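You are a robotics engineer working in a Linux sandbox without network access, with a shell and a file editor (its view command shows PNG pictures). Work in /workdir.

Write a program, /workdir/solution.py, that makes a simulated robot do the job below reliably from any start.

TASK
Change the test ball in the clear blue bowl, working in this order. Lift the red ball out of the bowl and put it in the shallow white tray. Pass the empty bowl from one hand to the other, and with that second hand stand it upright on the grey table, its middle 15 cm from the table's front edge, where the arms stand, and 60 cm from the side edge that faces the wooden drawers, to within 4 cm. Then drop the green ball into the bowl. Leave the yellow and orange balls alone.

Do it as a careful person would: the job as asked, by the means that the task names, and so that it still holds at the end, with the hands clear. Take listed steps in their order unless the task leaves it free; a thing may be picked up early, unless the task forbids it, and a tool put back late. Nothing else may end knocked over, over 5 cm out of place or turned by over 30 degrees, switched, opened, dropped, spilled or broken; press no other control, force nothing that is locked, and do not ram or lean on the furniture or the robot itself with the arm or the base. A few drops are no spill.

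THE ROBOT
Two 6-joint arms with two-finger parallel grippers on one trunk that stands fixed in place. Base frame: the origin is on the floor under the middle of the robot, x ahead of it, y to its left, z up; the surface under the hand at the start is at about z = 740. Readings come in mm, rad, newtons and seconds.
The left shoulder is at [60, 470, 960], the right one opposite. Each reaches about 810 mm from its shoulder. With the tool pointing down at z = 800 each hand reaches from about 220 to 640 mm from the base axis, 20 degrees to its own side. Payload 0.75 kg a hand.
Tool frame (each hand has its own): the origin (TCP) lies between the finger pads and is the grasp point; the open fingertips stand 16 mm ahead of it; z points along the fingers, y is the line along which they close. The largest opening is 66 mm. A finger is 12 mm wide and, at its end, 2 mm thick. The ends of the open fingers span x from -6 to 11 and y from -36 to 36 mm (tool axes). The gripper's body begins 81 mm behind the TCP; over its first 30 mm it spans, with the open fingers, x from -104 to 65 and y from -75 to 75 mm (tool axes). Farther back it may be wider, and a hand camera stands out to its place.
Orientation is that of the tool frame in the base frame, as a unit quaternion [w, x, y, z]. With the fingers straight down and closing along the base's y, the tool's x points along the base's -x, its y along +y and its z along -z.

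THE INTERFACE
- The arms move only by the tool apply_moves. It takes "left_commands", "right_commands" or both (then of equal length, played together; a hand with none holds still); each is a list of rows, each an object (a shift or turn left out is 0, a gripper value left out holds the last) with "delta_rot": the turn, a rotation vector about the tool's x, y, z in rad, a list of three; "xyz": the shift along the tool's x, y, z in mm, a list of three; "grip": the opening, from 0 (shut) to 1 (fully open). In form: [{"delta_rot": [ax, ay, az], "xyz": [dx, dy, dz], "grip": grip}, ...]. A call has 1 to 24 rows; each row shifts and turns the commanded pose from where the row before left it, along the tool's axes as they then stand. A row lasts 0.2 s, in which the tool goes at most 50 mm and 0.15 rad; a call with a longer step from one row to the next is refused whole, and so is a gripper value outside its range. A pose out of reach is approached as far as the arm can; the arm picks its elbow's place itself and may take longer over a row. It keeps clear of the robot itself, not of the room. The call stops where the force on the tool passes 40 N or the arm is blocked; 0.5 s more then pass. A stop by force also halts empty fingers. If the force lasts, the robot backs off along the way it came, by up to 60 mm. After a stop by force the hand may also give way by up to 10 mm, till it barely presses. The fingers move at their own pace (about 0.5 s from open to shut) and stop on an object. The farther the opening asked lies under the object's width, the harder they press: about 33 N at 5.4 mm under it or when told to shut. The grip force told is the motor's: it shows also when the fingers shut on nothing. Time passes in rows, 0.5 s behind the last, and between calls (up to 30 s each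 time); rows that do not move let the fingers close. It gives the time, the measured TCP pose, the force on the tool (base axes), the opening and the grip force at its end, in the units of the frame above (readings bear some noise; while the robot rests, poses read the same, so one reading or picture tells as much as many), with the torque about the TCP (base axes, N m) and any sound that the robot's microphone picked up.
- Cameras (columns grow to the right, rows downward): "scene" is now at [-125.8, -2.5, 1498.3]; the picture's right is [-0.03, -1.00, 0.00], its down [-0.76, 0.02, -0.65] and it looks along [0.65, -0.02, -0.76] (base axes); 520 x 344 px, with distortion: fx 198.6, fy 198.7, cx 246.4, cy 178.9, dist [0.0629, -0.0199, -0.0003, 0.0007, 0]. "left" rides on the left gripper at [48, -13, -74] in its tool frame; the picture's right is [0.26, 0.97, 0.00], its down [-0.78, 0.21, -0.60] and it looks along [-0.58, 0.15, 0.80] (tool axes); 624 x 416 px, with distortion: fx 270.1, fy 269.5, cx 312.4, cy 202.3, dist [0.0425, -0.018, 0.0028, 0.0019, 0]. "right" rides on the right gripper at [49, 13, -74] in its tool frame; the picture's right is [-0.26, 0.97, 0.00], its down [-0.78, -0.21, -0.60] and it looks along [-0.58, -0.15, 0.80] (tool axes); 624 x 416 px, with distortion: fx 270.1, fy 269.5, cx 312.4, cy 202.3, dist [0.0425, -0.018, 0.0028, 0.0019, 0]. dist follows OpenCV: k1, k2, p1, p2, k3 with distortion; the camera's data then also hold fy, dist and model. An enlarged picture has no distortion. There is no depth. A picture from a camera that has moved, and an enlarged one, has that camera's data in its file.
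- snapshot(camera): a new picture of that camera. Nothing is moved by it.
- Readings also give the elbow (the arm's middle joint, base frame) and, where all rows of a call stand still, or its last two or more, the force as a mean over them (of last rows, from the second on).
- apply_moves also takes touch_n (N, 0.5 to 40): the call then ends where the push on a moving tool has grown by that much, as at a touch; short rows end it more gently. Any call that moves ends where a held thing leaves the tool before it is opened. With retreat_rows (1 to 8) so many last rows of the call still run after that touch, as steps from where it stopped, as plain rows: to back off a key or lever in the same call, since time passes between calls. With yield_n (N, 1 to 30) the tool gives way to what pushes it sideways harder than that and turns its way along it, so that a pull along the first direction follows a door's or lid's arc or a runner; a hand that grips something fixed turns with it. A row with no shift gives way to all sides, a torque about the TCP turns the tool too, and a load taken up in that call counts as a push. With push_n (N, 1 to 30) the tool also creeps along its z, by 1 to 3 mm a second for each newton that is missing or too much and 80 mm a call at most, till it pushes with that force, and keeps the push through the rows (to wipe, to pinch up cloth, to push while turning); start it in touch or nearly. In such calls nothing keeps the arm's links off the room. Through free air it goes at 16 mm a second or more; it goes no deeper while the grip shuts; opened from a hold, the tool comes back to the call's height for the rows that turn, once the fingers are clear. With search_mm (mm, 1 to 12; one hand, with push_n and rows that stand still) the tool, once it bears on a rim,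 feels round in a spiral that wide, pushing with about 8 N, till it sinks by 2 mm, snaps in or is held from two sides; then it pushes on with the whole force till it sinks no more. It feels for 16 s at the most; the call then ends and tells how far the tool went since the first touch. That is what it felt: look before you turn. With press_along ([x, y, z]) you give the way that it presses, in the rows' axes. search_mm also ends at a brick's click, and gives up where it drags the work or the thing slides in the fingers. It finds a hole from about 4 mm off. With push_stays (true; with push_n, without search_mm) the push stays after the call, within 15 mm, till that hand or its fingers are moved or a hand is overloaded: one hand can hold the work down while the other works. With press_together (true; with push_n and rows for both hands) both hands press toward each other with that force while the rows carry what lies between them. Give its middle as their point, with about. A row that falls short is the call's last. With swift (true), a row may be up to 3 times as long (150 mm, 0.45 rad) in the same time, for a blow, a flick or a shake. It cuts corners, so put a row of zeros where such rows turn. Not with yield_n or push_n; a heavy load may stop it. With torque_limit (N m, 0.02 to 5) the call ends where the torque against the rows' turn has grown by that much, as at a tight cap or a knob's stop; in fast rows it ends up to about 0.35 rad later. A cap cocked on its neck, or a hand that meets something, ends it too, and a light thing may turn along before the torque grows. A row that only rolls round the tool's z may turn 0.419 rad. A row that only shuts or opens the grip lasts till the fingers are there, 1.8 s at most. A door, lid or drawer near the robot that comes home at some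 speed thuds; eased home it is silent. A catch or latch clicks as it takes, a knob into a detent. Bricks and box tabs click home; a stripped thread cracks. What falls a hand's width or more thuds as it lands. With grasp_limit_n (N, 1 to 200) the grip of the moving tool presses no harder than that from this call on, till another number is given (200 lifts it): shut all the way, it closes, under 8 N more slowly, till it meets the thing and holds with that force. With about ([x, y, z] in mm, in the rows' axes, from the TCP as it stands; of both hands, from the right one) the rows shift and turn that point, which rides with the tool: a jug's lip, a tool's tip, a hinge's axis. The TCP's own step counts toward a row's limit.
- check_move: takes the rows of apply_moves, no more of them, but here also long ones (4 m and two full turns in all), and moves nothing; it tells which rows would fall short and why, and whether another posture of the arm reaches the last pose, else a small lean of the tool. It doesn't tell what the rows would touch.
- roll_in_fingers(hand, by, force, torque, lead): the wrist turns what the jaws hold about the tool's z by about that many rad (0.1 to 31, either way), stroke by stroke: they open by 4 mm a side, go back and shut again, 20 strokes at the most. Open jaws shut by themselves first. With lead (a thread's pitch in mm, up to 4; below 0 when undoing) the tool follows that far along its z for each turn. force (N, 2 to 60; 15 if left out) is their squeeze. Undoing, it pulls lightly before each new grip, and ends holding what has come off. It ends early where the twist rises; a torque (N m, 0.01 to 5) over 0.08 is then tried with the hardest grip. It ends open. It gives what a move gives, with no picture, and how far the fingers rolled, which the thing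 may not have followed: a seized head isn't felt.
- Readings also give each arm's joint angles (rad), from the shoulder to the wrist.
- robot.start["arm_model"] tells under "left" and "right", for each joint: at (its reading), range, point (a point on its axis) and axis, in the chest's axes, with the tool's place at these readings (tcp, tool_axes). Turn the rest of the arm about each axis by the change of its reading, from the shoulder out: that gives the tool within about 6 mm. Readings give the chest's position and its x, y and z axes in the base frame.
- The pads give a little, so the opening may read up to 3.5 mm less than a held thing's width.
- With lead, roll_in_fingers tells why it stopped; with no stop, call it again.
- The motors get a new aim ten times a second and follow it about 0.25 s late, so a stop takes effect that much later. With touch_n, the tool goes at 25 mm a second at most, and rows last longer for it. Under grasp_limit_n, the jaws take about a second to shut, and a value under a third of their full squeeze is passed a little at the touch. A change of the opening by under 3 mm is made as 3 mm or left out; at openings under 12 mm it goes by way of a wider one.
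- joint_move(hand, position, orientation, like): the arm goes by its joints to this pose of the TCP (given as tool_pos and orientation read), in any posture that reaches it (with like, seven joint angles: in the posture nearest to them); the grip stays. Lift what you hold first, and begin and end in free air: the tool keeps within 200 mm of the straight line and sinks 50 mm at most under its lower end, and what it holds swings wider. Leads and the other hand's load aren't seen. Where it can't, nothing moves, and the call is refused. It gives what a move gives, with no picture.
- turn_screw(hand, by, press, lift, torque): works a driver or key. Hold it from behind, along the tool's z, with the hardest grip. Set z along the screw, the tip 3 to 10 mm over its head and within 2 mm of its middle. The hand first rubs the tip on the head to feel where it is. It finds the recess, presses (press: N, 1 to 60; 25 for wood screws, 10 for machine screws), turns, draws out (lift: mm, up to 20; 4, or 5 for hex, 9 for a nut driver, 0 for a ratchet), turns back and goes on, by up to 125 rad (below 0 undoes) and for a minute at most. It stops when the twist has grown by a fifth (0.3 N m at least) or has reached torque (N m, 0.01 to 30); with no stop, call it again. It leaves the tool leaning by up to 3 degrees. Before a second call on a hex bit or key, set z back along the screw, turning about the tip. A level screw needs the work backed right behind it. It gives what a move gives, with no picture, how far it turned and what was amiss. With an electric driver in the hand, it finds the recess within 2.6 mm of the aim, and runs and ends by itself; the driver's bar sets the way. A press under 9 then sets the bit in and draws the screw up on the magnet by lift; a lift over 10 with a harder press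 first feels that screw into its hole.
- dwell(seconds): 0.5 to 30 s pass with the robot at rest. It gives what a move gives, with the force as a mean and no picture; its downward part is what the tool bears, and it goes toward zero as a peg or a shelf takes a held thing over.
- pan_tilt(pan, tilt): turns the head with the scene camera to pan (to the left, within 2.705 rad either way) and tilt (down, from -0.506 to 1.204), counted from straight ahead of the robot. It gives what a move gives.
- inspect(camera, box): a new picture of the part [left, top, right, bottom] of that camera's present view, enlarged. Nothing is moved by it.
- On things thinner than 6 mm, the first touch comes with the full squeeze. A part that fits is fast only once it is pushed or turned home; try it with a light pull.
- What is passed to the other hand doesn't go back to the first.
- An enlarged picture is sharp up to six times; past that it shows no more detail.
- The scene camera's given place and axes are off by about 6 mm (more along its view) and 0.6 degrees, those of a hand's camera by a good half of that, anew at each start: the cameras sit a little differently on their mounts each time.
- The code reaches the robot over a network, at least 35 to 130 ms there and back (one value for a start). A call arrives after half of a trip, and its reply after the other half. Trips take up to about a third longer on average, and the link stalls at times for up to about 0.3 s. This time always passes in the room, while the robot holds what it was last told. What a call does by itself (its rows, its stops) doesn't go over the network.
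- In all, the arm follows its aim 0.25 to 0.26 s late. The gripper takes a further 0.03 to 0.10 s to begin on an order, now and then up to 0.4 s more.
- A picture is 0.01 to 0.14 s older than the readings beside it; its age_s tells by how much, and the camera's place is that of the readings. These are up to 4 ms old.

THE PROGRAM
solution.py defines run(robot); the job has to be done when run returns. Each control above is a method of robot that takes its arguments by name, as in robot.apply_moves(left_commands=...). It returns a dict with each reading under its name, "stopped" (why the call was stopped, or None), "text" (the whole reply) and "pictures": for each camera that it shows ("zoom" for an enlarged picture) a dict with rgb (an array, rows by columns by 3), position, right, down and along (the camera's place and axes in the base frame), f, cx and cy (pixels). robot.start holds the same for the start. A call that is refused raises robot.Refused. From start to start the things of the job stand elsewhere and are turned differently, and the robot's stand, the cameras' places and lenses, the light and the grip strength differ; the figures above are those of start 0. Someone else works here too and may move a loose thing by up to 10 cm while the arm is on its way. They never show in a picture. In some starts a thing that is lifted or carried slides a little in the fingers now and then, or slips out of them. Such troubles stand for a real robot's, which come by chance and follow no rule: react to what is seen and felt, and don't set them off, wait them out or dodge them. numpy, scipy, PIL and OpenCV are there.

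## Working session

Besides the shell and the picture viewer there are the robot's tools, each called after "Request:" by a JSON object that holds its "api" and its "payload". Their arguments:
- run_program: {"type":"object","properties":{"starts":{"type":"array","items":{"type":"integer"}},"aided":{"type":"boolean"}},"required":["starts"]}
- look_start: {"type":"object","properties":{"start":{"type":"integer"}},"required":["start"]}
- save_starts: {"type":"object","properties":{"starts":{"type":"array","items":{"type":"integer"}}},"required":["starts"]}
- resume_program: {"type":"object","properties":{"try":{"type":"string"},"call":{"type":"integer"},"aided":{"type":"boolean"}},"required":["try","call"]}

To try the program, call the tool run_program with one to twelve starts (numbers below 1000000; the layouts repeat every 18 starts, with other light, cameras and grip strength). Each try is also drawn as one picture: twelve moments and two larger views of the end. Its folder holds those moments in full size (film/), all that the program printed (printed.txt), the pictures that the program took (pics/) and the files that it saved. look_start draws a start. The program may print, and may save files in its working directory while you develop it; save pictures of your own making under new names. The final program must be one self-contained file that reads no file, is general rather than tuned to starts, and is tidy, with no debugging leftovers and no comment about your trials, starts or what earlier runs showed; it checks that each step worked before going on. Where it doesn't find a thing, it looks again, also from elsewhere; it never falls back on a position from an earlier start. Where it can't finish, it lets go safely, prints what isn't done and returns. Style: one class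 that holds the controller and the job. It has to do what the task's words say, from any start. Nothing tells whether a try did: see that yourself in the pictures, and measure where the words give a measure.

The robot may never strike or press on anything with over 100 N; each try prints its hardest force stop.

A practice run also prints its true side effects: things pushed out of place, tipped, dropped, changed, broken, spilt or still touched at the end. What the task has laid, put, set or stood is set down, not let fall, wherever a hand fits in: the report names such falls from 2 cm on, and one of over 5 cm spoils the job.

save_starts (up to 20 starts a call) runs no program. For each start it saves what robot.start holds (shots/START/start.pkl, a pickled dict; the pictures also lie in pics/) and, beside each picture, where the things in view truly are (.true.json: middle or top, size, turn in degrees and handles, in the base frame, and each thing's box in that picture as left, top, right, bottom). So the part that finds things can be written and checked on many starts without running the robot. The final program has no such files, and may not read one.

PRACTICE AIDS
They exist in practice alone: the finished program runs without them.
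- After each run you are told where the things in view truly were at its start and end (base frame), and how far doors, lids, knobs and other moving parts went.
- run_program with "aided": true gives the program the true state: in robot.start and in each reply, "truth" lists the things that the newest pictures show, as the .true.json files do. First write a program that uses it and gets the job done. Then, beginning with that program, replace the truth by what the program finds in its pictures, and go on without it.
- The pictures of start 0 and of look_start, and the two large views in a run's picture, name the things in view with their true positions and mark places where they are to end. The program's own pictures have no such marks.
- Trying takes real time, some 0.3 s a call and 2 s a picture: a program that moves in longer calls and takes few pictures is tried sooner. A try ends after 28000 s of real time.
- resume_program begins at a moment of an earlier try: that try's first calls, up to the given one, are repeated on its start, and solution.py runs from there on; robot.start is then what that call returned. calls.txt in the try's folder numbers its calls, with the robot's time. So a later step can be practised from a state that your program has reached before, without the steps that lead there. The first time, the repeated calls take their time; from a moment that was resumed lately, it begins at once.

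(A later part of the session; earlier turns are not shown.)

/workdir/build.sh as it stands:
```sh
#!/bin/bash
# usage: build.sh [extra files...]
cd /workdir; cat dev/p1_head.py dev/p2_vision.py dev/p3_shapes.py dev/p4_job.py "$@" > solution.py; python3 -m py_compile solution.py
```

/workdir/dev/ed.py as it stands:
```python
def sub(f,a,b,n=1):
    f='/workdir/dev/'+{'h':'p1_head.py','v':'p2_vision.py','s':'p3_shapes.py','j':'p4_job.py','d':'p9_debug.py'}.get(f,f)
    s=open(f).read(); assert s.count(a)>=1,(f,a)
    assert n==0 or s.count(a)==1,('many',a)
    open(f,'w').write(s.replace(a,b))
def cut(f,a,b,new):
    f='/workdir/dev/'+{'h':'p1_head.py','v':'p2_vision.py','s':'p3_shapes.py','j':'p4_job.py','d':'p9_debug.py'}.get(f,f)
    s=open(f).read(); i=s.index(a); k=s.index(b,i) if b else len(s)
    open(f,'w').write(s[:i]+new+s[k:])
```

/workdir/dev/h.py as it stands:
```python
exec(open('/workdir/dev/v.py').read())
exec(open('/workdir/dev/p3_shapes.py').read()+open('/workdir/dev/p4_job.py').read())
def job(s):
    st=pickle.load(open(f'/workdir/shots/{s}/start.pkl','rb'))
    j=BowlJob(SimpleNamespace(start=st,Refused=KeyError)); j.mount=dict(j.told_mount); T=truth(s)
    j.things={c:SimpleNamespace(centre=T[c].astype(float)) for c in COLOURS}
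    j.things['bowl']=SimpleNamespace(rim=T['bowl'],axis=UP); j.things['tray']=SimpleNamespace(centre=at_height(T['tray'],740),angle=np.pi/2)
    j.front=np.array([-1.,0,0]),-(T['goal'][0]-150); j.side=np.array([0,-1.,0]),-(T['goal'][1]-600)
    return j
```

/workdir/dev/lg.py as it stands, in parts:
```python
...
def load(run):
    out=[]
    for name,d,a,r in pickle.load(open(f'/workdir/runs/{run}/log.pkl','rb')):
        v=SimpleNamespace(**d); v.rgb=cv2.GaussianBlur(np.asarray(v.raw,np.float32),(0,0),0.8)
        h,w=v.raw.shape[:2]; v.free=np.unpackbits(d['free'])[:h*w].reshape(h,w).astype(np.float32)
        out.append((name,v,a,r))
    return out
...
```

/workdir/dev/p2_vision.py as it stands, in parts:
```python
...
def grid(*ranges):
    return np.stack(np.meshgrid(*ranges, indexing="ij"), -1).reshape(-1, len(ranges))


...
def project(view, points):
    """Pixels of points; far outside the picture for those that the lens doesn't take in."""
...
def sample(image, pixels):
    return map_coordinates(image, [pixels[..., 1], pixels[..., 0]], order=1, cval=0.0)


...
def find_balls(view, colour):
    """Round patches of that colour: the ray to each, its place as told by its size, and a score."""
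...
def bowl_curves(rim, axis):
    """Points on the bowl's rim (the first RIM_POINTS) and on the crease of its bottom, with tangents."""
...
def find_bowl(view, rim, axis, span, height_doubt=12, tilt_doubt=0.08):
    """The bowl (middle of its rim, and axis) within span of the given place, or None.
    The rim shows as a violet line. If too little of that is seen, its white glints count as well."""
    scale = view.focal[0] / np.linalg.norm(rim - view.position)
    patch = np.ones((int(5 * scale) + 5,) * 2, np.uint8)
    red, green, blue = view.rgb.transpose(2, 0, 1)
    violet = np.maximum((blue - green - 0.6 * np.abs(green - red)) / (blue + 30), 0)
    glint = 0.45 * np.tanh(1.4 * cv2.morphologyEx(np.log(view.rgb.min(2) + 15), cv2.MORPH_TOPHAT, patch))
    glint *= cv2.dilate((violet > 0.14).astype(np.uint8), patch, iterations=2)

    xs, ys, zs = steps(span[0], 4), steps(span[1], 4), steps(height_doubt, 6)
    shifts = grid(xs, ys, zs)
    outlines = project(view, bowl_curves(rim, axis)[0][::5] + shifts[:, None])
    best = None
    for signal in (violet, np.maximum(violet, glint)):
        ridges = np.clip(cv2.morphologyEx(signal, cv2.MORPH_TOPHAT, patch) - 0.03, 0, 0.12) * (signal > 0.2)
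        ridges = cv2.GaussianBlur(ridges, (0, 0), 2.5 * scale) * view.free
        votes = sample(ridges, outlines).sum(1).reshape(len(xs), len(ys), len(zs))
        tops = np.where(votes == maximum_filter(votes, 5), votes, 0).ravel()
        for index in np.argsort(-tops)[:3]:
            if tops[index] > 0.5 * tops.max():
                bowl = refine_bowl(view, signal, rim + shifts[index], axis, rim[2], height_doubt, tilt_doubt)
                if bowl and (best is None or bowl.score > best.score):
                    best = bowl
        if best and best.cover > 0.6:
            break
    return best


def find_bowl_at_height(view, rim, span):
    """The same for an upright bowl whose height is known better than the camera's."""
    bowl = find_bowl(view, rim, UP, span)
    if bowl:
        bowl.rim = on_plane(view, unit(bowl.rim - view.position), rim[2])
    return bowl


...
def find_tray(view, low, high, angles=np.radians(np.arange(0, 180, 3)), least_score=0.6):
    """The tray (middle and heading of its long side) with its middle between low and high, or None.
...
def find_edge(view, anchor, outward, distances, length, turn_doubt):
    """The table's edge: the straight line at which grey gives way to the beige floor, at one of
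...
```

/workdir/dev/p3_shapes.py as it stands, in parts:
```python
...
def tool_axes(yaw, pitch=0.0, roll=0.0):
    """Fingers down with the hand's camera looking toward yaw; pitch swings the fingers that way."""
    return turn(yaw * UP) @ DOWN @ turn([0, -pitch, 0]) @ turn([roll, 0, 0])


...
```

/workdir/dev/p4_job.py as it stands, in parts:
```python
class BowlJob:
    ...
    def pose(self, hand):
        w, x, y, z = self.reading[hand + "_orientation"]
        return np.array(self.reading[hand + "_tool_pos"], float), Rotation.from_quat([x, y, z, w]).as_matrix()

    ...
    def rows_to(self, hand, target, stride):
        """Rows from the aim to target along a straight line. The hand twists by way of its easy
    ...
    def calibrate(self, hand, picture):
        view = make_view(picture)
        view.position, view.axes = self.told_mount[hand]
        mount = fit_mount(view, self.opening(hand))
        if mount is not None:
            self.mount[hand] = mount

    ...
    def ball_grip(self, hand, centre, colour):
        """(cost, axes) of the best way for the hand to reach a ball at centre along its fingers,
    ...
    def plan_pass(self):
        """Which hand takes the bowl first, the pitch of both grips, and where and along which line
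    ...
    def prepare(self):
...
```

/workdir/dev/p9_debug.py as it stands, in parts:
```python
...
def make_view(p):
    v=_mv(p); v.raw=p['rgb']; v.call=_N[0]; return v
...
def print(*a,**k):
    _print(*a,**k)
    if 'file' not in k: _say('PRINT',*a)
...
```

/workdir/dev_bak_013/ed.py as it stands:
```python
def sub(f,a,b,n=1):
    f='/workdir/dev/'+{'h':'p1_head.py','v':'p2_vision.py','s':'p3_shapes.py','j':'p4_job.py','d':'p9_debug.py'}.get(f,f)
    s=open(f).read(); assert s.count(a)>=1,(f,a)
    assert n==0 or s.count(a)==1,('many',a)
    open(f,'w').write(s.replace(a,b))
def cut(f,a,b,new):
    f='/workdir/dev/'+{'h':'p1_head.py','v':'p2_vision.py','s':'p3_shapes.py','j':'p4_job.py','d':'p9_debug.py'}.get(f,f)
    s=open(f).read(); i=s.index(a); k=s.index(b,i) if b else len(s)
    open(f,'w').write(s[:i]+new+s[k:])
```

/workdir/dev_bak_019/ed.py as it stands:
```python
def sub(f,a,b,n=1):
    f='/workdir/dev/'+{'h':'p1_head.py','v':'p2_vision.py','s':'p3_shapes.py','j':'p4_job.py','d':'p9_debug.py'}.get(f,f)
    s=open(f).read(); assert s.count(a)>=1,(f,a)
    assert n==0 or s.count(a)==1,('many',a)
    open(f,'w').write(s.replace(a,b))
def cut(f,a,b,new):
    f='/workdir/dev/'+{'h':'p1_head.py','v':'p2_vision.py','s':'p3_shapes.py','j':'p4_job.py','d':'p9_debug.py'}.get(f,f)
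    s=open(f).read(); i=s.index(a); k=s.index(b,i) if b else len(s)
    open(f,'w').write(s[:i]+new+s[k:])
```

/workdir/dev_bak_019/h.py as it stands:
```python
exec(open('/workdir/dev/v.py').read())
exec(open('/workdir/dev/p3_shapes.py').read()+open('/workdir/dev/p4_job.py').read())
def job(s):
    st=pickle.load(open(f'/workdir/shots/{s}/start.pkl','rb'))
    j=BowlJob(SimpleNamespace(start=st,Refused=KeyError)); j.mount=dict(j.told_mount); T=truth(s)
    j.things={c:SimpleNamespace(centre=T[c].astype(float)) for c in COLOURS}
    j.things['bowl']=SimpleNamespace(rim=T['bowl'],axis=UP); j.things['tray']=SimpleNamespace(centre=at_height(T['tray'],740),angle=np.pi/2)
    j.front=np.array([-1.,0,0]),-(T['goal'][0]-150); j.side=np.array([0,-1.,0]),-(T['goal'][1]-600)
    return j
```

```bash
cd /workdir && (dmesg 2>&1 | tail -5; cat /sys/fs/cgroup/memory.events /sys/fs/cgroup/memory.max /sys/fs/cgroup/memory.peak 2>&1; free -m) ; cat > dev/t26.py <<'E'
exec(open('/workdir/dev/h.py').read())
import json,tracemalloc,resource
def pic(p):
    d=json.load(open(p+'.json')); d['rgb']=np.array(Image.open(p+'.png').convert('RGB')); return make_view(d)
print('base RSS MB',resource.getrusage(0).ru_maxrss//1024)
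P='/workdir/runs/019_start112/pics/'
v=pic(P+'109_zoom'); h=pic(P+'014_right')
j=job(4)
tracemalloc.start()
def m(name,f):
    tracemalloc.reset_peak(); t=time.time(); r=f(); print(name,'peak MB %.0f'%(tracemalloc.get_traced_memory()[1]/1e6),'%.1fs'%(time.time()-t), r if name=='bowl' else '')
m('bowl',lambda:find_bowl_at_height(v,np.array([445,180,816.]),(255,320)))
m('tray',lambda:find_tray(v,(190,-140),(700,500)))
m('balls',lambda:find_balls(v,'red'))
m('edge',lambda:find_edge(v,np.array([450,0,740.]),np.array([0,-1.,0]),(220,780),420,.25))
m('edge2',lambda:find_edge(h,np.array([450,0,740.]),np.array([-1,0.,0]),(45,360),600,.25))
m('mount',lambda:j.calibrate('left',j.robot.start['pictures']['left']))
m('grip',lambda:j.ball_grip('left',j.things['red'].centre,'red'))
m('pass',lambda:j.plan_pass())
print('max RSS MB',resource.getrusage(0).ru_maxrss//1024)
E
python3 dev/t26.py
```

```text
bash: line 121: dmesg: command not found
cat: /sys/fs/cgroup/memory.events: No such file or directory
cat: /sys/fs/cgroup/memory.max: No such file or directory
cat: /sys/fs/cgroup/memory.peak: No such file or directory
               total        used        free      shared  buff/cache   available
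Mem:            3984         337        3158          13         716        3647
Swap:              0           0           0
base RSS MB 96
bowl peak MB 722 1.1s namespace(rim=array([437. , 108.3, 816. ]), axis=array([-0., -0.,  1.]), cover=np.float64(0.8722222222222222), score=np.float64(0.7958333333333333))
tray peak MB 21 0.3s 
balls peak MB 5 0.0s 
edge peak MB 9 0.3s 
edge2 peak MB 9 0.3s 
mount peak MB 84 0.1s 
grip peak MB 1 0.9s 
pass peak MB 0 0.6s 
max RSS MB 800
```

```bash
cd /workdir && cat > /tmp/e.py <<'E'
exec(open('/workdir/dev/ed.py').read())
sub('v','''    shifts = grid(xs, ys, zs)
    outlines = project(view, bowl_curves(rim, axis)[0][::5] + shifts[:, None])
''','''    shifts, outline = grid(xs, ys, zs), bowl_curves(rim, axis)[0][::5]
    slices = [project(view, outline + part[:, None]).astype(np.float32) for part in np.split(shifts, len(xs))]
''')
sub('v','''        votes = sample(ridges, outlines).sum(1).reshape(len(xs), len(ys), len(zs))
''','''        votes = np.array([sample(ridges, outlines).sum(1).reshape(len(ys), len(zs)) for outlines in slices])
''')
E
python3 /tmp/e.py && python3 dev/t26.py
```

```text
base RSS MB 96
bowl peak MB 49 0.6s namespace(rim=array([437. , 108.3, 816. ]), axis=array([-0., -0.,  1.]), cover=np.float64(0.8722222222222222), score=np.float64(0.7958333333333333))
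tray peak MB 21 0.4s 
balls peak MB 5 0.0s 
edge peak MB 9 0.3s 
edge2 peak MB 9 0.3s 
mount peak MB 84 0.2s 
grip peak MB 1 0.9s 
pass peak MB 0 0.6s 
max RSS MB 204
```

```bash
cd /workdir && n=$(grep -n "PRINT Setback: the bowl isn't" runs/022_start104/debug.txt | head -1 | cut -d: -f1); sed -n "$((n+24)),\$p" runs/022_start104/debug.txt | grep "move left" | cut -c1-130 | head -12; echo; n=$(grep -n "PRINT Setback: the left" runs/022_start115/debug.txt | head -1 | cut -d: -f1); sed -n "$((n)),\$p" runs/022_start115/debug.txt | grep "move left" | cut -c1-130 | head -8; echo;  n=$(grep -n "PRINT Setback: the left" runs/020_start2005/debug.txt | head -1 | cut -d: -f1); sed -n "$((n)),\$p" runs/020_start2005/debug.txt | grep "move left" | cut -c1-130 | head -8; grep -h "out of reach\|commanded pose" runs/0*/debug.txt | grep -v PRINT | sed 's/.*w [0-9.]* //' | cut -c1-260 | sed 's/[0-9.]\+/N/g' | sort | uniq -c | sort -rn | head
```

```text
[ 177.8 #139]       move left 17 pos [ 391.6  339.4 1043.6] lag [ 1.6 -0.6 -6.4] F [14.3 -6.1  3.2] w 22.7  
[ 181.8 #143]       move left 16 pos [449.5 150.  893.3] lag [-1.6  3.2  2.8] F [-13.9  12.9  -0.3] w 22.7  
[ 189.4 #145]       move left 6 pos [439.3 159.3 851. ] lag [2.8 0.3 8. ] F [ 2.5 -1.3  5.2] w 22.7  
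[ 191.3 #148]       move left 8 pos [438.3 161.1 773.5] lag [ 3.5 -0.9  7. ] F [-0.1 -0.1  4.7] w 22.7  
[ 193.9 #149]       move left 5 pos [437.5 160.8 773.2] lag [ 2.7 -1.2  6.7] F [-2.1  3.3  0.2] w 37.8  
[ 196.5 #150]       move left 3 pos [432.9 166.1 773.3] lag [ -1.9   4.1 -13.9] F [ 8.7 -6.3 -8.8] w 37.8  
[ 197.6 #151]       move left 2 pos [431.9 166.9 779.2] lag [ -2.9   4.9 -15. ] F [ 4.4 -3.3 -8.4] w 37.8  
[ 198.6 #152]       move left 8 pos [432.8 166.2 858. ] lag [ -2.2   4.3 -16.2] F [-0.2  1.7 -7.7] w 37.8  
[ 200.7 #153]       move left 10 pos [ 389.4  338.7 1040.8] lag [-0.6 -1.3 -9.2] F [ 3.6 -1.8 -5. ] w 37.8  

[ 159.2 #121]       move left 5 pos [445.3  73.8 902.1] lag [-0.1 -0.2  0.1] F [-2.4  4.   2.5] w 41.9  
[ 160.8 #122]       move left 12 pos [ 390.8  337.8 1040.8] lag [ 0.8 -2.2 -9.2] F [14.4 -6.6  2.5] w 41.9  
[ 164.1 #125]       move left 2 pos [ 390.   338.3 1040.7] lag [ 0.  -1.7 -9.3] F [ 9.5 -3.7 -0.3] w 66.0  
[ 167.9 #126]       move left 7 pos [489.1 244.  974.7] lag [-1.7  1.2 -1.3] F [-17.4   9.8  -5. ] w 66.0  
[ 169.9 #128]       move left 7 pos [ 391.7  337.4 1040.4] lag [ 1.7 -2.6 -9.6] F [14.3 -6.4  2.4] w 66.0  
[ 172.6 #130]       move left 2 pos [ 391.2  338.7 1040.3] lag [ 1.2 -1.3 -9.7] F [ 7.1 -3.6 -2.2] w 41.9  
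[ 175.3 #131]       move left 11 pos [555.  237.2 866. ] lag [-2.3 -2.  -2.3] F [-25.7   7.5  -0.9] w 41.9  
[ 178.1 #134]       move left 8 pos [538.  228.7 812.9] lag [ 0.  -0.6  3.1] F [ 4.6 -0.9  6. ] w 41.9  

[  55.5 #40]       move left 3 pos [452.2 -44.7 776.1] lag [ -0.8   3.3 -14.9] F [ 1.8 -4.4 -1.4] w 22.6  
[  56.7 #41]       move left 2 pos [450.8 -42.2 775.7] lag [ -2.2   5.8 -22.3] F [-4.   5.8 -5.1] w 22.6  
[  57.8 #42]       move left 2 pos [450.9 -42.  779.7] lag [ -2.1   6.  -25.3] F [-4.2  9.7 -4.5] w 22.6  
[  58.8 #43]       move left 9 pos [413.9 -42.7 857.9] lag [  0.    3.9 -28.1] F [ 16.4 -30.8  -3.1] w 22.6  
[  61.2 #44]       move left 24 pos [ 389.7  342.  1037.2] lag [ -0.3   2.  -12.8] F [ 4.  -1.6 -6. ] w 22.6  
[  66.6 #45]       move left 1 pos [ 389.1  342.6 1037.9] lag [ -0.9   2.6 -12.1] F [ 0.5  0.2 -7. ] w 22.6  
[  67.4 #49]       move left 22 pos [423.5   3.5 920. ] lag [ 1.6  3.8 -3.8] F [-14.4  20.   -4.2] w 22.6  
[  75.4 #51]       move left 9 pos [438.7 -25.8 833.2] lag [ 0.4  6.  -3.6] F [-13.2  21.3   1.8] w 22.6  
      3 (row N: the arm is stretched; short by N mm and N rad)']
      2 (row N: joint N at its end (N is at the shoulder); short by N mm and N rad)']
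      2 (right hand): the force on the tool passed its limit at N N (the readings are from after the stop); the commanded pose is now the measured one']
      1 (left hand): the force on the tool passed its limit at N N (the readings are from after the stop); the commanded pose is now the measured one']
```

```bash
cd /workdir && cat > dev/p9_probe.py <<'E'
def _main(j):
    j.prepare(); h='left'
    def raw(*t):
        rows=[r for x in t for r in j.rows_to(h,x,30.)]+[{}]
        j.reading=r=j.robot.apply_moves(left_commands=rows)
        extra=[l for l in r['text'].split('\n') if not l.startswith(('t:','left_','right_','chest','head','left joints','right joints'))]
        print('aim',j.aim[h][0],'pos',j.pose(h)[0],'lag',j.pose(h)[0]-j.aim[h][0],r['stopped'],extra)
    A=tool_axes(-0.8); home=(np.array([450,200,900.]),A)
    raw(home)
    for far in ([556,135,900],[562,130,900],[580,120,900],[620,100,900]):
        print('--',far)
        raw((np.array([540,145,900.]),A)); raw((np.array(far,float),A)); raw(j.aim[h]); raw(home)
        j.aim[h]=(j.pose(h)[0]+[0,0,7],A); raw(home)
E
./build.sh dev/p9_debug.py dev/p9_probe.py
```

```text
(no output)
```

Request:
{"api": "run_program", "payload": {"starts": [0], "aided": true}}

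```text
start 0: the program ran to its end; ended at 34 s after 25 calls; force stops 0; side effects: none; picture: runs/023_start0/film.png
truly, at the start (base frame, mm): ball middle [410.0, 7.0, 757.0], turned -90.0 degrees; ball tray middle [410.0, -153.0, 752.0], turned -90.0 degrees; bowl middle [410.0, 7.0, 778.0], turned -90.0 degrees; table front strip top [370.0, 118.0, 740.0], turned -90.0 degrees; ball middle [463.0, 238.0, 753.0], turned -52.0 degrees; ball middle [392.0, -193.0, 757.0], turned -90.0 degrees; ball middle [428.0, -193.0, 757.0], turned -90.0 degrees
truly, at the end (base frame, mm): ball middle [410.0, 7.0, 757.0], turned -90.0 degrees; ball tray middle [410.0, -153.0, 752.0], turned -90.0 degrees; bowl middle [410.0, 7.0, 778.0], turned -90.0 degrees; table front strip top [370.0, 118.0, 740.0], turned -90.0 degrees; ball middle [463.0, 238.0, 753.0], turned -52.0 degrees; ball middle [392.0, -193.0, 757.0], turned -90.0 degrees; ball middle [428.0, -193.0, 757.0], turned -90.0 degrees; plastic table sheet middle [725.0, 50.0, 741.0], its own corners [[509.0, 562.0, 740.0], [506.0, -480.0, 740.0], [954.0, -479.0, 740.0], [955.0, 387.0, 740.0]], 100% lying open
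aim [450. 200. 900.] pos [447.5 202.2 903.1] lag [-2.5  2.2  3.1] None []
-- [556, 135, 900]
aim [540. 145. 900.] pos [537.8 143.7 902.5] lag [-2.2 -1.3  2.5] None []
aim [556. 135. 900.] pos [545.1 139.1 900.4] lag [-10.9   4.1   0.4] None ['left hand out of reach, approached as far as the arm can: row 1 (row 1: the arm is stretched; short by 9.0 mm and 0.0 rad)']
aim [556. 135. 900.] pos [546.3 138.1 903.2] lag [-9.7  3.1  3.2] None []
aim [450. 200. 900.] pos [440.6 206.2 886.4] lag [ -9.4   6.2 -13.6] None []
aim [450. 200. 900.] pos [450.1 199.4 903.3] lag [ 0.1 -0.6  3.3] None []
-- [562, 130, 900]
aim [540. 145. 900.] pos [540.5 141.7 910.2] lag [ 0.5 -3.3 10.2] None []
aim [562. 130. 900.] pos [545.5 138.5 910.9] lag [-16.5   8.5  10.9] None ['left hand out of reach, approached as far as the arm can: row 1 (row 1: the arm is stretched; short by 21.0 mm and 0.0 rad)']
aim [562. 130. 900.] pos [545.7 138.5 911.2] lag [-16.3   8.5  11.2] None []
aim [450. 200. 900.] pos [433.3 211.5 893.7] lag [-16.7  11.5  -6.3] None []
aim [450. 200. 900.] pos [449.5 200.  907.5] lag [-0.5  0.   7.5] None []
-- [580, 120, 900]
aim [540. 145. 900.] pos [539.9 142.8 908. ] lag [-0.1 -2.2  8. ] None []
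aim [580. 120. 900.] pos [545.2 139.2 907.9] lag [-34.8  19.2   7.9] None ['left hand out of reach, approached as far as the arm can: row 1 (row 1: the arm is stretched; short by 17.0 mm and 0.0 rad)']
aim [580. 120. 900.] pos [545.7 139.  907.9] lag [-34.3  19.    7.9] None []
aim [450. 200. 900.] pos [415.6 221.3 896.2] lag [-34.4  21.3  -3.8] None []
aim [450. 200. 900.] pos [447.  199.7 905.2] lag [-3.  -0.3  5.2] None []
-- [620, 100, 900]
aim [540. 145. 900.] pos [538.4 143.4 903.9] lag [-1.6 -1.6  3.9] None []
aim [620. 100. 900.] pos [546.2 138.4 903.9] lag [-73.8  38.4   3.9] None ['left hand out of reach, approached as far as the arm can: row 1 (row 1: the arm is stretched; short by 14.0 mm and 0.0 rad)']
aim [620. 100. 900.] pos [547.6 137.6 907.6] lag [-72.4  37.6   7.6] None []
aim [450. 200. 900.] pos [377.4 240.1 893.6] lag [-72.6  40.1  -6.4] None []
aim [450. 200. 900.] pos [446.4 201.1 902.2] lag [-3.6  1.1  2.2] None []
```

```bash
cd /workdir && ./build.sh && awk 'length>120' solution.py; grep -c "" solution.py; grep -n "debug\|truth\|pickle\|open(\|_main" solution.py; md5sum solution.py
```

```text
1204
e23a0d9fbe94ed11d88fac54236f75c7  solution.py
```

Request:
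{"api": "run_program", "payload": {"starts": [3000,3001,3002,3003,3004,3005,3006,3007,3008,3009,3010,3011]}}

```text
start 3000: the program ran to its end; ended at 247 s after 207 calls; force stops 0; side effects: none; picture: runs/024_start3000/film.png
truly, at the start (base frame, mm): ball middle [460.0, 109.0, 757.0], turned -90.0 degrees; ball tray middle [460.0, -51.0, 752.0], turned -90.0 degrees; bowl middle [460.0, 109.0, 778.0], turned -90.0 degrees; table front strip top [420.0, 168.0, 740.0], turned -90.0 degrees; ball middle [447.0, 291.0, 753.0], turned -52.0 degrees; ball middle [442.0, -91.0, 757.0], turned -90.0 degrees; ball middle [478.0, -91.0, 757.0], turned -90.0 degrees
truly, at the end (base frame, mm): ball middle [455.0, -18.0, 757.0], turned -132.0 degrees; ball tray middle [457.0, -47.0, 752.0], turned -90.0 degrees; bowl middle [435.0, 160.0, 778.0], turned -123.0 degrees; table front strip top [420.0, 168.0, 740.0], turned -90.0 degrees; ball middle [434.0, 162.0, 757.0], turned -52.0 degrees; ball middle [440.0, -87.0, 757.0], turned -90.0 degrees; ball middle [475.0, -87.0, 757.0], turned -90.0 degrees
Setback: the bowl isn't where it was seen
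Done; the bowl stands 6 mm from its mark.

start 3001: the program ran to its end; ended at 172 s after 130 calls; force stops 0; side effects: none; picture: runs/024_start3001/film.png
truly, at the start (base frame, mm): ball middle [460.0, -111.0, 757.0], turned -90.0 degrees; ball tray middle [460.0, -271.0, 752.0], turned -90.0 degrees; bowl middle [460.0, -111.0, 778.0], turned -90.0 degrees; table front strip top [420.0, 118.0, 740.0], turned -90.0 degrees; ball middle [533.0, 107.0, 753.0], turned -21.0 degrees; ball middle [442.0, -311.0, 757.0], turned -90.0 degrees; ball middle [478.0, -311.0, 757.0], turned -90.0 degrees
truly, at the end (base frame, mm): ball middle [452.0, -243.0, 757.0], turned 137.0 degrees; ball tray middle [460.0, -271.0, 752.0], turned -90.0 degrees; bowl middle [435.0, 107.0, 778.0], turned -101.0 degrees; table front strip top [420.0, 118.0, 740.0], turned -90.0 degrees; ball middle [431.0, 109.0, 757.0], turned -98.0 degrees; ball middle [442.0, -311.0, 757.0], turned -90.0 degrees; ball middle [478.0, -311.0, 757.0], turned -90.0 degrees
Done; the bowl stands 3 mm from its mark.

start 3002: the program ran to its end; ended at 156 s after 124 calls; force stops 0; side effects: none; picture: runs/024_start3002/film.png
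truly, at the start (base frame, mm): ball middle [460.0, -195.0, 757.0], turned -90.0 degrees; ball tray middle [460.0, -355.0, 752.0], turned -90.0 degrees; bowl middle [460.0, -195.0, 778.0], turned -90.0 degrees; table front strip top [420.0, 168.0, 740.0], turned -90.0 degrees; ball middle [492.0, 0.0, 753.0], turned -17.0 degrees; ball middle [442.0, -395.0, 757.0], turned -90.0 degrees; ball middle [478.0, -395.0, 757.0], turned -90.0 degrees
truly, at the end (base frame, mm): ball middle [458.0, -340.0, 757.0], turned 166.0 degrees; ball tray middle [460.0, -355.0, 752.0], turned -90.0 degrees; bowl middle [430.0, 161.0, 778.0], turned -99.0 degrees; table front strip top [420.0, 168.0, 740.0], turned -90.0 degrees; ball middle [427.0, 161.0, 757.0], turned -14.0 degrees; ball middle [442.0, -395.0, 757.0], turned -90.0 degrees; ball middle [478.0, -395.0, 757.0], turned -90.0 degrees
Done; the bowl stands 5 mm from its mark.

start 3003: the program ran to its end; ended at 161 s after 130 calls; force stops 0; side effects: none; picture: runs/024_start3003/film.png
truly, at the start (base frame, mm): ball middle [410.0, -60.0, 757.0], turned -90.0 degrees; ball tray middle [410.0, -220.0, 752.0], turned -90.0 degrees; bowl middle [410.0, -60.0, 778.0], turned -90.0 degrees; table front strip top [370.0, 168.0, 740.0], turned -90.0 degrees; ball middle [479.0, 111.0, 753.0], turned -73.0 degrees; ball middle [392.0, -260.0, 757.0], turned -90.0 degrees; ball middle [428.0, -260.0, 757.0], turned -90.0 degrees
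truly, at the end (base frame, mm): ball middle [408.0, -201.0, 757.0], turned 150.0 degrees; ball tray middle [410.0, -220.0, 752.0], turned -90.0 degrees; bowl middle [382.0, 156.0, 778.0], turned -94.0 degrees; table front strip top [370.0, 168.0, 740.0], turned -90.0 degrees; ball middle [381.0, 156.0, 757.0], turned -101.0 degrees; ball middle [392.0, -260.0, 757.0], turned -90.0 degrees; ball middle [428.0, -260.0, 757.0], turned -90.0 degrees
Done; the bowl stands 2 mm from its mark.

start 3004: the program ran to its end; ended at 161 s after 128 calls; force stops 0; side effects: none; picture: runs/024_start3004/film.png
truly, at the start (base frame, mm): ball middle [460.0, -144.0, 757.0], turned -90.0 degrees; ball tray middle [460.0, -304.0, 752.0], turned -90.0 degrees; bowl middle [460.0, -144.0, 778.0], turned -90.0 degrees; table front strip top [420.0, 118.0, 740.0], turned -90.0 degrees; ball middle [485.0, -24.0, 753.0], turned 170.0 degrees; ball middle [442.0, -344.0, 757.0], turned -90.0 degrees; ball middle [478.0, -344.0, 757.0], turned -90.0 degrees
truly, at the end (base frame, mm): ball middle [456.0, -282.0, 757.0], turned -59.0 degrees; ball tray middle [460.0, -304.0, 752.0], turned -90.0 degrees; bowl middle [436.0, 107.0, 778.0], turned -89.0 degrees; table front strip top [420.0, 118.0, 740.0], turned -90.0 degrees; ball middle [438.0, 105.0, 757.0], turned 34.0 degrees; ball middle [442.0, -344.0, 757.0], turned -90.0 degrees; ball middle [478.0, -344.0, 757.0], turned -90.0 degrees
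Done; the bowl stands 6 mm from its mark.

start 3005: the program ran to its end; ended at 168 s after 125 calls; force stops 0; side effects: none; picture: runs/024_start3005/film.png
truly, at the start (base frame, mm): ball middle [360.0, -60.0, 757.0], turned -90.0 degrees; ball tray middle [360.0, -220.0, 752.0], turned -90.0 degrees; bowl middle [360.0, -60.0, 778.0], turned -90.0 degrees; table front strip top [320.0, 168.0, 740.0], turned -90.0 degrees; ball middle [435.0, 124.0, 753.0], turned -22.0 degrees; ball middle [342.0, -260.0, 757.0], turned -90.0 degrees; ball middle [378.0, -260.0, 757.0], turned -90.0 degrees
truly, at the end (base frame, mm): ball middle [363.0, -213.0, 757.0], turned 135.0 degrees; ball tray middle [360.0, -220.0, 752.0], turned -90.0 degrees; bowl middle [328.0, 159.0, 778.0], turned -103.0 degrees; table front strip top [320.0, 168.0, 740.0], turned -90.0 degrees; ball middle [329.0, 159.0, 757.0], turned -52.0 degrees; ball middle [378.0, -260.0, 757.0], turned -90.0 degrees; ball middle [342.0, -260.0, 757.0], turned -90.0 degrees
Done; the bowl stands 6 mm from its mark.

start 3006: the program ran to its end; ended at 198 s after 166 calls; force stops 0; side effects: none; picture: runs/024_start3006/film.png
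truly, at the start (base frame, mm): ball middle [410.0, 7.0, 757.0], turned -90.0 degrees; ball tray middle [410.0, -153.0, 752.0], turned -90.0 degrees; bowl middle [410.0, 7.0, 778.0], turned -90.0 degrees; table front strip top [370.0, 118.0, 740.0], turned -90.0 degrees; ball middle [463.0, 238.0, 753.0], turned -52.0 degrees; ball middle [392.0, -193.0, 757.0], turned -90.0 degrees; ball middle [428.0, -193.0, 757.0], turned -90.0 degrees
truly, at the end (base frame, mm): ball middle [404.0, -124.0, 757.0], turned -135.0 degrees; ball tray middle [410.0, -153.0, 752.0], turned -90.0 degrees; bowl middle [379.0, 111.0, 778.0], turned -124.0 degrees; table front strip top [370.0, 118.0, 740.0], turned -90.0 degrees; ball middle [380.0, 112.0, 757.0], turned -22.0 degrees; ball middle [392.0, -193.0, 757.0], turned -90.0 degrees; ball middle [428.0, -193.0, 757.0], turned -90.0 degrees
Setback: the bowl has been moved
Done; the bowl stands 1 mm from its mark.

start 3007: the program ran to its end; ended at 158 s after 124 calls; force stops 0; side effects: none; picture: runs/024_start3007/film.png
truly, at the start (base frame, mm): ball middle [410.0, -148.0, 757.0], turned -90.0 degrees; ball tray middle [410.0, -308.0, 752.0], turned -90.0 degrees; bowl middle [410.0, -148.0, 778.0], turned -90.0 degrees; table front strip top [370.0, 118.0, 740.0], turned -90.0 degrees; ball middle [422.0, 15.0, 753.0], turned -9.0 degrees; ball middle [428.0, -348.0, 757.0], turned -90.0 degrees; ball middle [392.0, -348.0, 757.0], turned -90.0 degrees
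truly, at the end (base frame, mm): ball middle [404.0, -280.0, 757.0], turned -31.0 degrees; ball tray middle [410.0, -308.0, 752.0], turned -90.0 degrees; bowl middle [384.0, 110.0, 778.0], turned -102.0 degrees; table front strip top [370.0, 118.0, 740.0], turned -90.0 degrees; ball middle [384.0, 111.0, 757.0], turned 5.0 degrees; ball middle [392.0, -348.0, 757.0], turned -90.0 degrees; ball middle [428.0, -348.0, 757.0], turned -90.0 degrees
Done; the bowl stands 5 mm from its mark.

start 3008: the program ran to its end; ended at 145 s after 120 calls; force stops 0; side effects: none; picture: runs/024_start3008/film.png
truly, at the start (base frame, mm): ball middle [360.0, -57.0, 757.0], turned -90.0 degrees; ball tray middle [360.0, -217.0, 752.0], turned -90.0 degrees; bowl middle [360.0, -57.0, 778.0], turned -90.0 degrees; table front strip top [320.0, 218.0, 740.0], turned -90.0 degrees; ball middle [426.0, 124.0, 753.0], turned 87.0 degrees; ball middle [342.0, -257.0, 757.0], turned -90.0 degrees; ball middle [378.0, -257.0, 757.0], turned -90.0 degrees; plastic table sheet middle [675.0, 150.0, 741.0], its own corners [[459.0, 662.0, 740.0], [456.0, -380.0, 740.0], [904.0, -379.0, 740.0], [905.0, 487.0, 740.0]], 100% lying open
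truly, at the end (base frame, mm): ball middle [364.0, -197.0, 757.0], turned 136.0 degrees; ball tray middle [360.0, -217.0, 752.0], turned -90.0 degrees; bowl middle [336.0, 212.0, 778.0], turned -97.0 degrees; table front strip top [320.0, 218.0, 740.0], turned -90.0 degrees; ball middle [339.0, 215.0, 757.0], turned 88.0 degrees; ball middle [378.0, -257.0, 757.0], turned -90.0 degrees; ball middle [342.0, -257.0, 757.0], turned -90.0 degrees
Done; the bowl stands 1 mm from its mark.

start 3009: the program ran to its end; ended at 163 s after 125 calls; force stops 0; side effects: none; picture: runs/024_start3009/film.png
truly, at the start (base frame, mm): ball middle [460.0, -92.0, 757.0], turned -90.0 degrees; ball tray middle [460.0, -252.0, 752.0], turned -90.0 degrees; bowl middle [460.0, -92.0, 778.0], turned -90.0 degrees; table front strip top [420.0, 218.0, 740.0], turned -90.0 degrees; ball middle [433.0, 36.0, 753.0], turned 167.0 degrees; ball middle [442.0, -292.0, 757.0], turned -90.0 degrees; ball middle [478.0, -292.0, 757.0], turned -90.0 degrees
truly, at the end (base frame, mm): ball middle [456.0, -229.0, 757.0], turned -45.0 degrees; ball tray middle [460.0, -252.0, 752.0], turned -90.0 degrees; bowl middle [436.0, 211.0, 778.0], turned -98.0 degrees; table front strip top [420.0, 218.0, 740.0], turned -90.0 degrees; ball middle [434.0, 212.0, 757.0], turned -178.0 degrees; ball middle [442.0, -292.0, 757.0], turned -90.0 degrees; ball middle [478.0, -292.0, 757.0], turned -90.0 degrees
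Done; the bowl stands 6 mm from its mark.

start 3010: the program ran to its end; ended at 157 s after 129 calls; force stops 0; side effects: none; picture: runs/024_start3010/film.png
truly, at the start (base frame, mm): ball middle [460.0, -1.0, 757.0], turned -90.0 degrees; ball tray middle [460.0, -161.0, 752.0], turned -90.0 degrees; bowl middle [460.0, -1.0, 778.0], turned -90.0 degrees; table front strip top [420.0, 118.0, 740.0], turned -90.0 degrees; ball middle [520.0, 109.0, 753.0], turned -90.0 degrees; ball middle [442.0, -201.0, 757.0], turned -90.0 degrees; ball middle [478.0, -201.0, 757.0], turned -90.0 degrees
truly, at the end (base frame, mm): ball middle [464.0, -142.0, 757.0], turned -135.0 degrees; ball tray middle [460.0, -161.0, 752.0], turned -90.0 degrees; bowl middle [428.0, 114.0, 778.0], turned -103.0 degrees; table front strip top [420.0, 118.0, 740.0], turned -90.0 degrees; ball middle [428.0, 114.0, 757.0], turned -166.0 degrees; ball middle [442.0, -201.0, 757.0], turned -90.0 degrees; ball middle [478.0, -201.0, 757.0], turned -90.0 degrees
Done; the bowl stands 1 mm from its mark.

start 3011: the program ran to its end; ended at 146 s after 120 calls; force stops 0; side effects: none; picture: runs/024_start3011/film.png
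truly, at the start (base frame, mm): ball middle [410.0, -106.0, 757.0], turned -90.0 degrees; ball tray middle [410.0, -266.0, 752.0], turned -90.0 degrees; bowl middle [410.0, -106.0, 778.0], turned -90.0 degrees; table front strip top [370.0, 168.0, 740.0], turned -90.0 degrees; ball middle [342.0, 0.0, 753.0], turned -147.0 degrees; ball middle [392.0, -306.0, 757.0], turned -90.0 degrees; ball middle [428.0, -306.0, 757.0], turned -90.0 degrees
truly, at the end (base frame, mm): ball middle [405.0, -243.0, 757.0], turned 136.0 degrees; ball tray middle [410.0, -266.0, 752.0], turned -90.0 degrees; bowl middle [381.0, 166.0, 778.0], turned -95.0 degrees; table front strip top [370.0, 168.0, 740.0], turned -90.0 degrees; ball middle [385.0, 169.0, 757.0], turned -133.0 degrees; ball middle [392.0, -306.0, 757.0], turned -90.0 degrees; ball middle [428.0, -306.0, 757.0], turned -90.0 degrees
Done; the bowl stands 3 mm from its mark.
```

Request:
{"api": "run_program", "payload": {"starts": [3012,3013,3014,3015,3016,3017,51234,60417,77777,123456,345678,999999]}}

```text
start 3012: the program ran to its end; ended at 152 s after 118 calls; force stops 0; side effects: none; picture: runs/025_start3012/film.png
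truly, at the start (base frame, mm): ball middle [360.0, -143.0, 757.0], turned -90.0 degrees; ball tray middle [360.0, -303.0, 752.0], turned -90.0 degrees; bowl middle [360.0, -143.0, 778.0], turned -90.0 degrees; table front strip top [320.0, 168.0, 740.0], turned -90.0 degrees; ball middle [428.0, 8.0, 753.0], turned 24.0 degrees; ball middle [378.0, -343.0, 757.0], turned -90.0 degrees; ball middle [342.0, -343.0, 757.0], turned -90.0 degrees
truly, at the end (base frame, mm): ball middle [359.0, -280.0, 757.0], turned 151.0 degrees; ball tray middle [360.0, -303.0, 752.0], turned -90.0 degrees; bowl middle [334.0, 158.0, 778.0], turned -97.0 degrees; table front strip top [320.0, 168.0, 740.0], turned -90.0 degrees; ball middle [332.0, 159.0, 757.0], turned 24.0 degrees; ball middle [378.0, -343.0, 757.0], turned -90.0 degrees; ball middle [342.0, -343.0, 757.0], turned -90.0 degrees
Done; the bowl stands 2 mm from its mark.

start 3013: the program ran to its end; ended at 253 s after 211 calls; force stops 0; side effects: none; picture: runs/025_start3013/film.png
truly, at the start (base frame, mm): ball middle [460.0, 90.0, 757.0], turned -90.0 degrees; ball tray middle [460.0, -70.0, 752.0], turned -90.0 degrees; bowl middle [460.0, 90.0, 778.0], turned -90.0 degrees; table front strip top [420.0, 218.0, 740.0], turned -90.0 degrees; ball middle [520.0, 200.0, 753.0], turned -90.0 degrees; ball middle [442.0, -110.0, 757.0], turned -90.0 degrees; ball middle [478.0, -110.0, 757.0], turned -90.0 degrees
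truly, at the end (base frame, mm): ball middle [462.0, -45.0, 757.0], turned -122.0 degrees; ball tray middle [460.0, -69.0, 752.0], turned -90.0 degrees; bowl middle [429.0, 210.0, 778.0], turned -72.0 degrees; table front strip top [420.0, 218.0, 740.0], turned -90.0 degrees; ball middle [431.0, 211.0, 757.0], turned -177.0 degrees; ball middle [442.0, -109.0, 757.0], turned -90.0 degrees; ball middle [478.0, -109.0, 757.0], turned -90.0 degrees
Setback: the bowl isn't where it was seen
Done; the bowl stands 2 mm from its mark.

start 3014: the program ran to its end; ended at 155 s after 124 calls; force stops 0; side effects: none; picture: runs/025_start3014/film.png
truly, at the start (base frame, mm): ball middle [410.0, 16.0, 757.0], turned -90.0 degrees; ball tray middle [410.0, -144.0, 752.0], turned -90.0 degrees; bowl middle [410.0, 16.0, 778.0], turned -90.0 degrees; table front strip top [370.0, 118.0, 740.0], turned -90.0 degrees; ball middle [486.0, 224.0, 753.0], turned -120.0 degrees; ball middle [392.0, -184.0, 757.0], turned -90.0 degrees; ball middle [428.0, -184.0, 757.0], turned -90.0 degrees
truly, at the end (base frame, mm): ball middle [409.0, -130.0, 757.0], turned -75.0 degrees; ball tray middle [410.0, -144.0, 752.0], turned -90.0 degrees; bowl middle [388.0, 111.0, 778.0], turned -99.0 degrees; table front strip top [370.0, 118.0, 740.0], turned -90.0 degrees; ball middle [390.0, 113.0, 757.0], turned -135.0 degrees; ball middle [392.0, -184.0, 757.0], turned -90.0 degrees; ball middle [428.0, -184.0, 757.0], turned -90.0 degrees
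Done; the bowl stands 2 mm from its mark.

start 3015: the program ran to its end; ended at 152 s after 121 calls; force stops 0; side effects: none; picture: runs/025_start3015/film.png
truly, at the start (base frame, mm): ball middle [460.0, 76.0, 757.0], turned -90.0 degrees; ball tray middle [460.0, -84.0, 752.0], turned -90.0 degrees; bowl middle [460.0, 76.0, 778.0], turned -90.0 degrees; table front strip top [420.0, 118.0, 740.0], turned -90.0 degrees; ball middle [461.0, 256.0, 753.0], turned -141.0 degrees; ball middle [442.0, -124.0, 757.0], turned -90.0 degrees; ball middle [478.0, -124.0, 757.0], turned -90.0 degrees
truly, at the end (base frame, mm): ball middle [456.0, -59.0, 757.0], turned -118.0 degrees; ball tray middle [459.0, -82.0, 752.0], turned -90.0 degrees; bowl middle [426.0, 105.0, 778.0], turned -85.0 degrees; table front strip top [420.0, 118.0, 740.0], turned -90.0 degrees; ball middle [426.0, 104.0, 757.0], turned -156.0 degrees; ball middle [442.0, -122.0, 757.0], turned -90.0 degrees; ball middle [478.0, -122.0, 757.0], turned -90.0 degrees
Done; the bowl stands 4 mm from its mark.

start 3016: the program ran to its end; ended at 163 s after 131 calls; force stops 0; side effects: none; picture: runs/025_start3016/film.png
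truly, at the start (base frame, mm): ball middle [410.0, -208.0, 757.0], turned -90.0 degrees; ball tray middle [410.0, -368.0, 752.0], turned -90.0 degrees; bowl middle [410.0, -208.0, 778.0], turned -90.0 degrees; table front strip top [370.0, 168.0, 740.0], turned -90.0 degrees; ball middle [369.0, -36.0, 753.0], turned 128.0 degrees; ball middle [392.0, -408.0, 757.0], turned -90.0 degrees; ball middle [428.0, -408.0, 757.0], turned -90.0 degrees
truly, at the end (base frame, mm): ball middle [404.0, -349.0, 757.0], turned -121.0 degrees; ball tray middle [410.0, -368.0, 752.0], turned -90.0 degrees; bowl middle [377.0, 157.0, 778.0], turned -102.0 degrees; table front strip top [370.0, 168.0, 740.0], turned -90.0 degrees; ball middle [377.0, 156.0, 757.0], turned 143.0 degrees; ball middle [392.0, -408.0, 757.0], turned -90.0 degrees; ball middle [428.0, -408.0, 757.0], turned -90.0 degrees
Done; the bowl stands 6 mm from its mark.

start 3017: the program ran to its end; ended at 164 s after 134 calls; force stops 0; side effects: none; picture: runs/025_start3017/film.png
truly, at the start (base frame, mm): ball middle [410.0, 144.0, 757.0], turned -90.0 degrees; ball tray middle [410.0, -16.0, 752.0], turned -90.0 degrees; bowl middle [410.0, 144.0, 778.0], turned -90.0 degrees; table front strip top [370.0, 168.0, 740.0], turned -90.0 degrees; ball middle [393.0, 287.0, 753.0], turned 20.0 degrees; ball middle [392.0, -56.0, 757.0], turned -90.0 degrees; ball middle [428.0, -56.0, 757.0], turned -90.0 degrees
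truly, at the end (base frame, mm): ball middle [410.0, 11.0, 757.0], turned 28.0 degrees; ball tray middle [410.0, -16.0, 752.0], turned -90.0 degrees; bowl middle [379.0, 160.0, 778.0], turned -92.0 degrees; table front strip top [370.0, 168.0, 740.0], turned -90.0 degrees; ball middle [384.0, 161.0, 757.0], turned 20.0 degrees; ball middle [392.0, -56.0, 757.0], turned -90.0 degrees; ball middle [428.0, -56.0, 757.0], turned -90.0 degrees
Done; the bowl stands 5 mm from its mark.

start 51234: the program ran to its end; ended at 148 s after 119 calls; force stops 0; side effects: none; picture: runs/025_start51234/film.png
truly, at the start (base frame, mm): ball middle [360.0, -143.0, 757.0], turned -90.0 degrees; ball tray middle [360.0, -303.0, 752.0], turned -90.0 degrees; bowl middle [360.0, -143.0, 778.0], turned -90.0 degrees; table front strip top [320.0, 168.0, 740.0], turned -90.0 degrees; ball middle [428.0, 8.0, 753.0], turned 24.0 degrees; ball middle [342.0, -343.0, 757.0], turned -90.0 degrees; ball middle [378.0, -343.0, 757.0], turned -90.0 degrees
truly, at the end (base frame, mm): ball middle [355.0, -282.0, 757.0], turned 151.0 degrees; ball tray middle [360.0, -303.0, 752.0], turned -90.0 degrees; bowl middle [337.0, 165.0, 778.0], turned -98.0 degrees; table front strip top [320.0, 168.0, 740.0], turned -90.0 degrees; ball middle [338.0, 168.0, 757.0], turned 24.0 degrees; ball middle [378.0, -343.0, 757.0], turned -90.0 degrees; ball middle [342.0, -343.0, 757.0], turned -90.0 degrees
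Done; the bowl stands 2 mm from its mark.

start 60417: the program ran to its end; ended at 158 s after 123 calls; force stops 0; side effects: none; picture: runs/025_start60417/film.png
truly, at the start (base frame, mm): ball middle [460.0, 76.0, 757.0], turned -90.0 degrees; ball tray middle [460.0, -84.0, 752.0], turned -90.0 degrees; bowl middle [460.0, 76.0, 778.0], turned -90.0 degrees; table front strip top [420.0, 118.0, 740.0], turned -90.0 degrees; ball middle [461.0, 256.0, 753.0], turned -141.0 degrees; ball middle [442.0, -124.0, 757.0], turned -90.0 degrees; ball middle [478.0, -124.0, 757.0], turned -90.0 degrees
truly, at the end (base frame, mm): ball middle [454.0, -62.0, 757.0], turned -133.0 degrees; ball tray middle [460.0, -84.0, 752.0], turned -90.0 degrees; bowl middle [431.0, 109.0, 778.0], turned -93.0 degrees; table front strip top [420.0, 118.0, 740.0], turned -90.0 degrees; ball middle [429.0, 111.0, 757.0], turned -156.0 degrees; ball middle [442.0, -124.0, 757.0], turned -90.0 degrees; ball middle [478.0, -124.0, 757.0], turned -90.0 degrees
Done; the bowl stands 2 mm from its mark.

start 77777: the program ran to its end; ended at 154 s after 127 calls; force stops 0; side effects: none; picture: runs/025_start77777/film.png
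truly, at the start (base frame, mm): ball middle [360.0, -60.0, 757.0], turned -90.0 degrees; ball tray middle [360.0, -220.0, 752.0], turned -90.0 degrees; bowl middle [360.0, -60.0, 778.0], turned -90.0 degrees; table front strip top [320.0, 168.0, 740.0], turned -90.0 degrees; ball middle [435.0, 124.0, 753.0], turned -22.0 degrees; ball middle [378.0, -260.0, 757.0], turned -90.0 degrees; ball middle [342.0, -260.0, 757.0], turned -90.0 degrees; plastic table sheet middle [675.0, 100.0, 741.0], its own corners [[459.0, 612.0, 740.0], [456.0, -430.0, 740.0], [904.0, -429.0, 740.0], [905.0, 437.0, 740.0]], 100% lying open
truly, at the end (base frame, mm): ball middle [362.0, -213.0, 757.0], turned 135.0 degrees; ball tray middle [360.0, -220.0, 752.0], turned -90.0 degrees; bowl middle [339.0, 157.0, 778.0], turned -103.0 degrees; table front strip top [320.0, 168.0, 740.0], turned -90.0 degrees; ball middle [338.0, 157.0, 757.0], turned -68.0 degrees; ball middle [378.0, -260.0, 757.0], turned -90.0 degrees; ball middle [342.0, -260.0, 757.0], turned -90.0 degrees
Done; the bowl stands 1 mm from its mark.

start 123456: the program ran to its end; ended at 149 s after 130 calls; force stops 0; side effects: none; picture: runs/025_start123456/film.png
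truly, at the start (base frame, mm): ball middle [460.0, 109.0, 757.0], turned -90.0 degrees; ball tray middle [460.0, -51.0, 752.0], turned -90.0 degrees; bowl middle [460.0, 109.0, 778.0], turned -90.0 degrees; table front strip top [420.0, 168.0, 740.0], turned -90.0 degrees; ball middle [447.0, 291.0, 753.0], turned -52.0 degrees; ball middle [442.0, -91.0, 757.0], turned -90.0 degrees; ball middle [478.0, -91.0, 757.0], turned -90.0 degrees
truly, at the end (base frame, mm): ball middle [455.0, -21.0, 757.0], turned -147.0 degrees; ball tray middle [459.0, -49.0, 752.0], turned -89.0 degrees; bowl middle [430.0, 160.0, 778.0], turned -101.0 degrees; table front strip top [420.0, 168.0, 740.0], turned -90.0 degrees; ball middle [434.0, 162.0, 757.0], turned -82.0 degrees; ball middle [442.0, -89.0, 757.0], turned -89.0 degrees; ball middle [478.0, -89.0, 757.0], turned -89.0 degrees
Done; the bowl stands 1 mm from its mark.

start 345678: the program ran to its end; ended at 166 s after 121 calls; force stops 0; side effects: none; picture: runs/025_start345678/film.png
truly, at the start (base frame, mm): ball middle [360.0, -143.0, 757.0], turned -90.0 degrees; ball tray middle [360.0, -303.0, 752.0], turned -90.0 degrees; bowl middle [360.0, -143.0, 778.0], turned -90.0 degrees; table front strip top [320.0, 168.0, 740.0], turned -90.0 degrees; ball middle [428.0, 8.0, 753.0], turned 24.0 degrees; ball middle [378.0, -343.0, 757.0], turned -90.0 degrees; ball middle [342.0, -343.0, 757.0], turned -90.0 degrees; plastic table sheet middle [675.0, 100.0, 741.0], its own corners [[459.0, 612.0, 740.0], [456.0, -430.0, 740.0], [904.0, -429.0, 740.0], [905.0, 437.0, 740.0]], 100% lying open
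truly, at the end (base frame, mm): ball middle [353.0, -276.0, 757.0], turned 47.0 degrees; ball tray middle [360.0, -303.0, 752.0], turned -90.0 degrees; bowl middle [331.0, 163.0, 778.0], turned -98.0 degrees; table front strip top [320.0, 168.0, 740.0], turned -90.0 degrees; ball middle [333.0, 166.0, 757.0], turned 23.0 degrees; ball middle [378.0, -343.0, 757.0], turned -90.0 degrees; ball middle [342.0, -343.0, 757.0], turned -90.0 degrees
Done; the bowl stands 4 mm from its mark.

start 999999: the program ran to its end; ended at 150 s after 122 calls; force stops 0; side effects: none; picture: runs/025_start999999/film.png
truly, at the start (base frame, mm): ball middle [460.0, 76.0, 757.0], turned -90.0 degrees; ball tray middle [460.0, -84.0, 752.0], turned -90.0 degrees; bowl middle [460.0, 76.0, 778.0], turned -90.0 degrees; table front strip top [420.0, 118.0, 740.0], turned -90.0 degrees; ball middle [461.0, 256.0, 753.0], turned -141.0 degrees; ball middle [442.0, -124.0, 757.0], turned -90.0 degrees; ball middle [478.0, -124.0, 757.0], turned -90.0 degrees
truly, at the end (base frame, mm): ball middle [455.0, -60.0, 757.0], turned -119.0 degrees; ball tray middle [459.0, -82.0, 752.0], turned -90.0 degrees; bowl middle [428.0, 112.0, 778.0], turned -95.0 degrees; table front strip top [420.0, 118.0, 740.0], turned -90.0 degrees; ball middle [427.0, 111.0, 757.0], turned -156.0 degrees; ball middle [441.0, -122.0, 757.0], turned -90.0 degrees; ball middle [477.0, -122.0, 757.0], turned -90.0 degrees
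Done; the bowl stands 4 mm from its mark.
```

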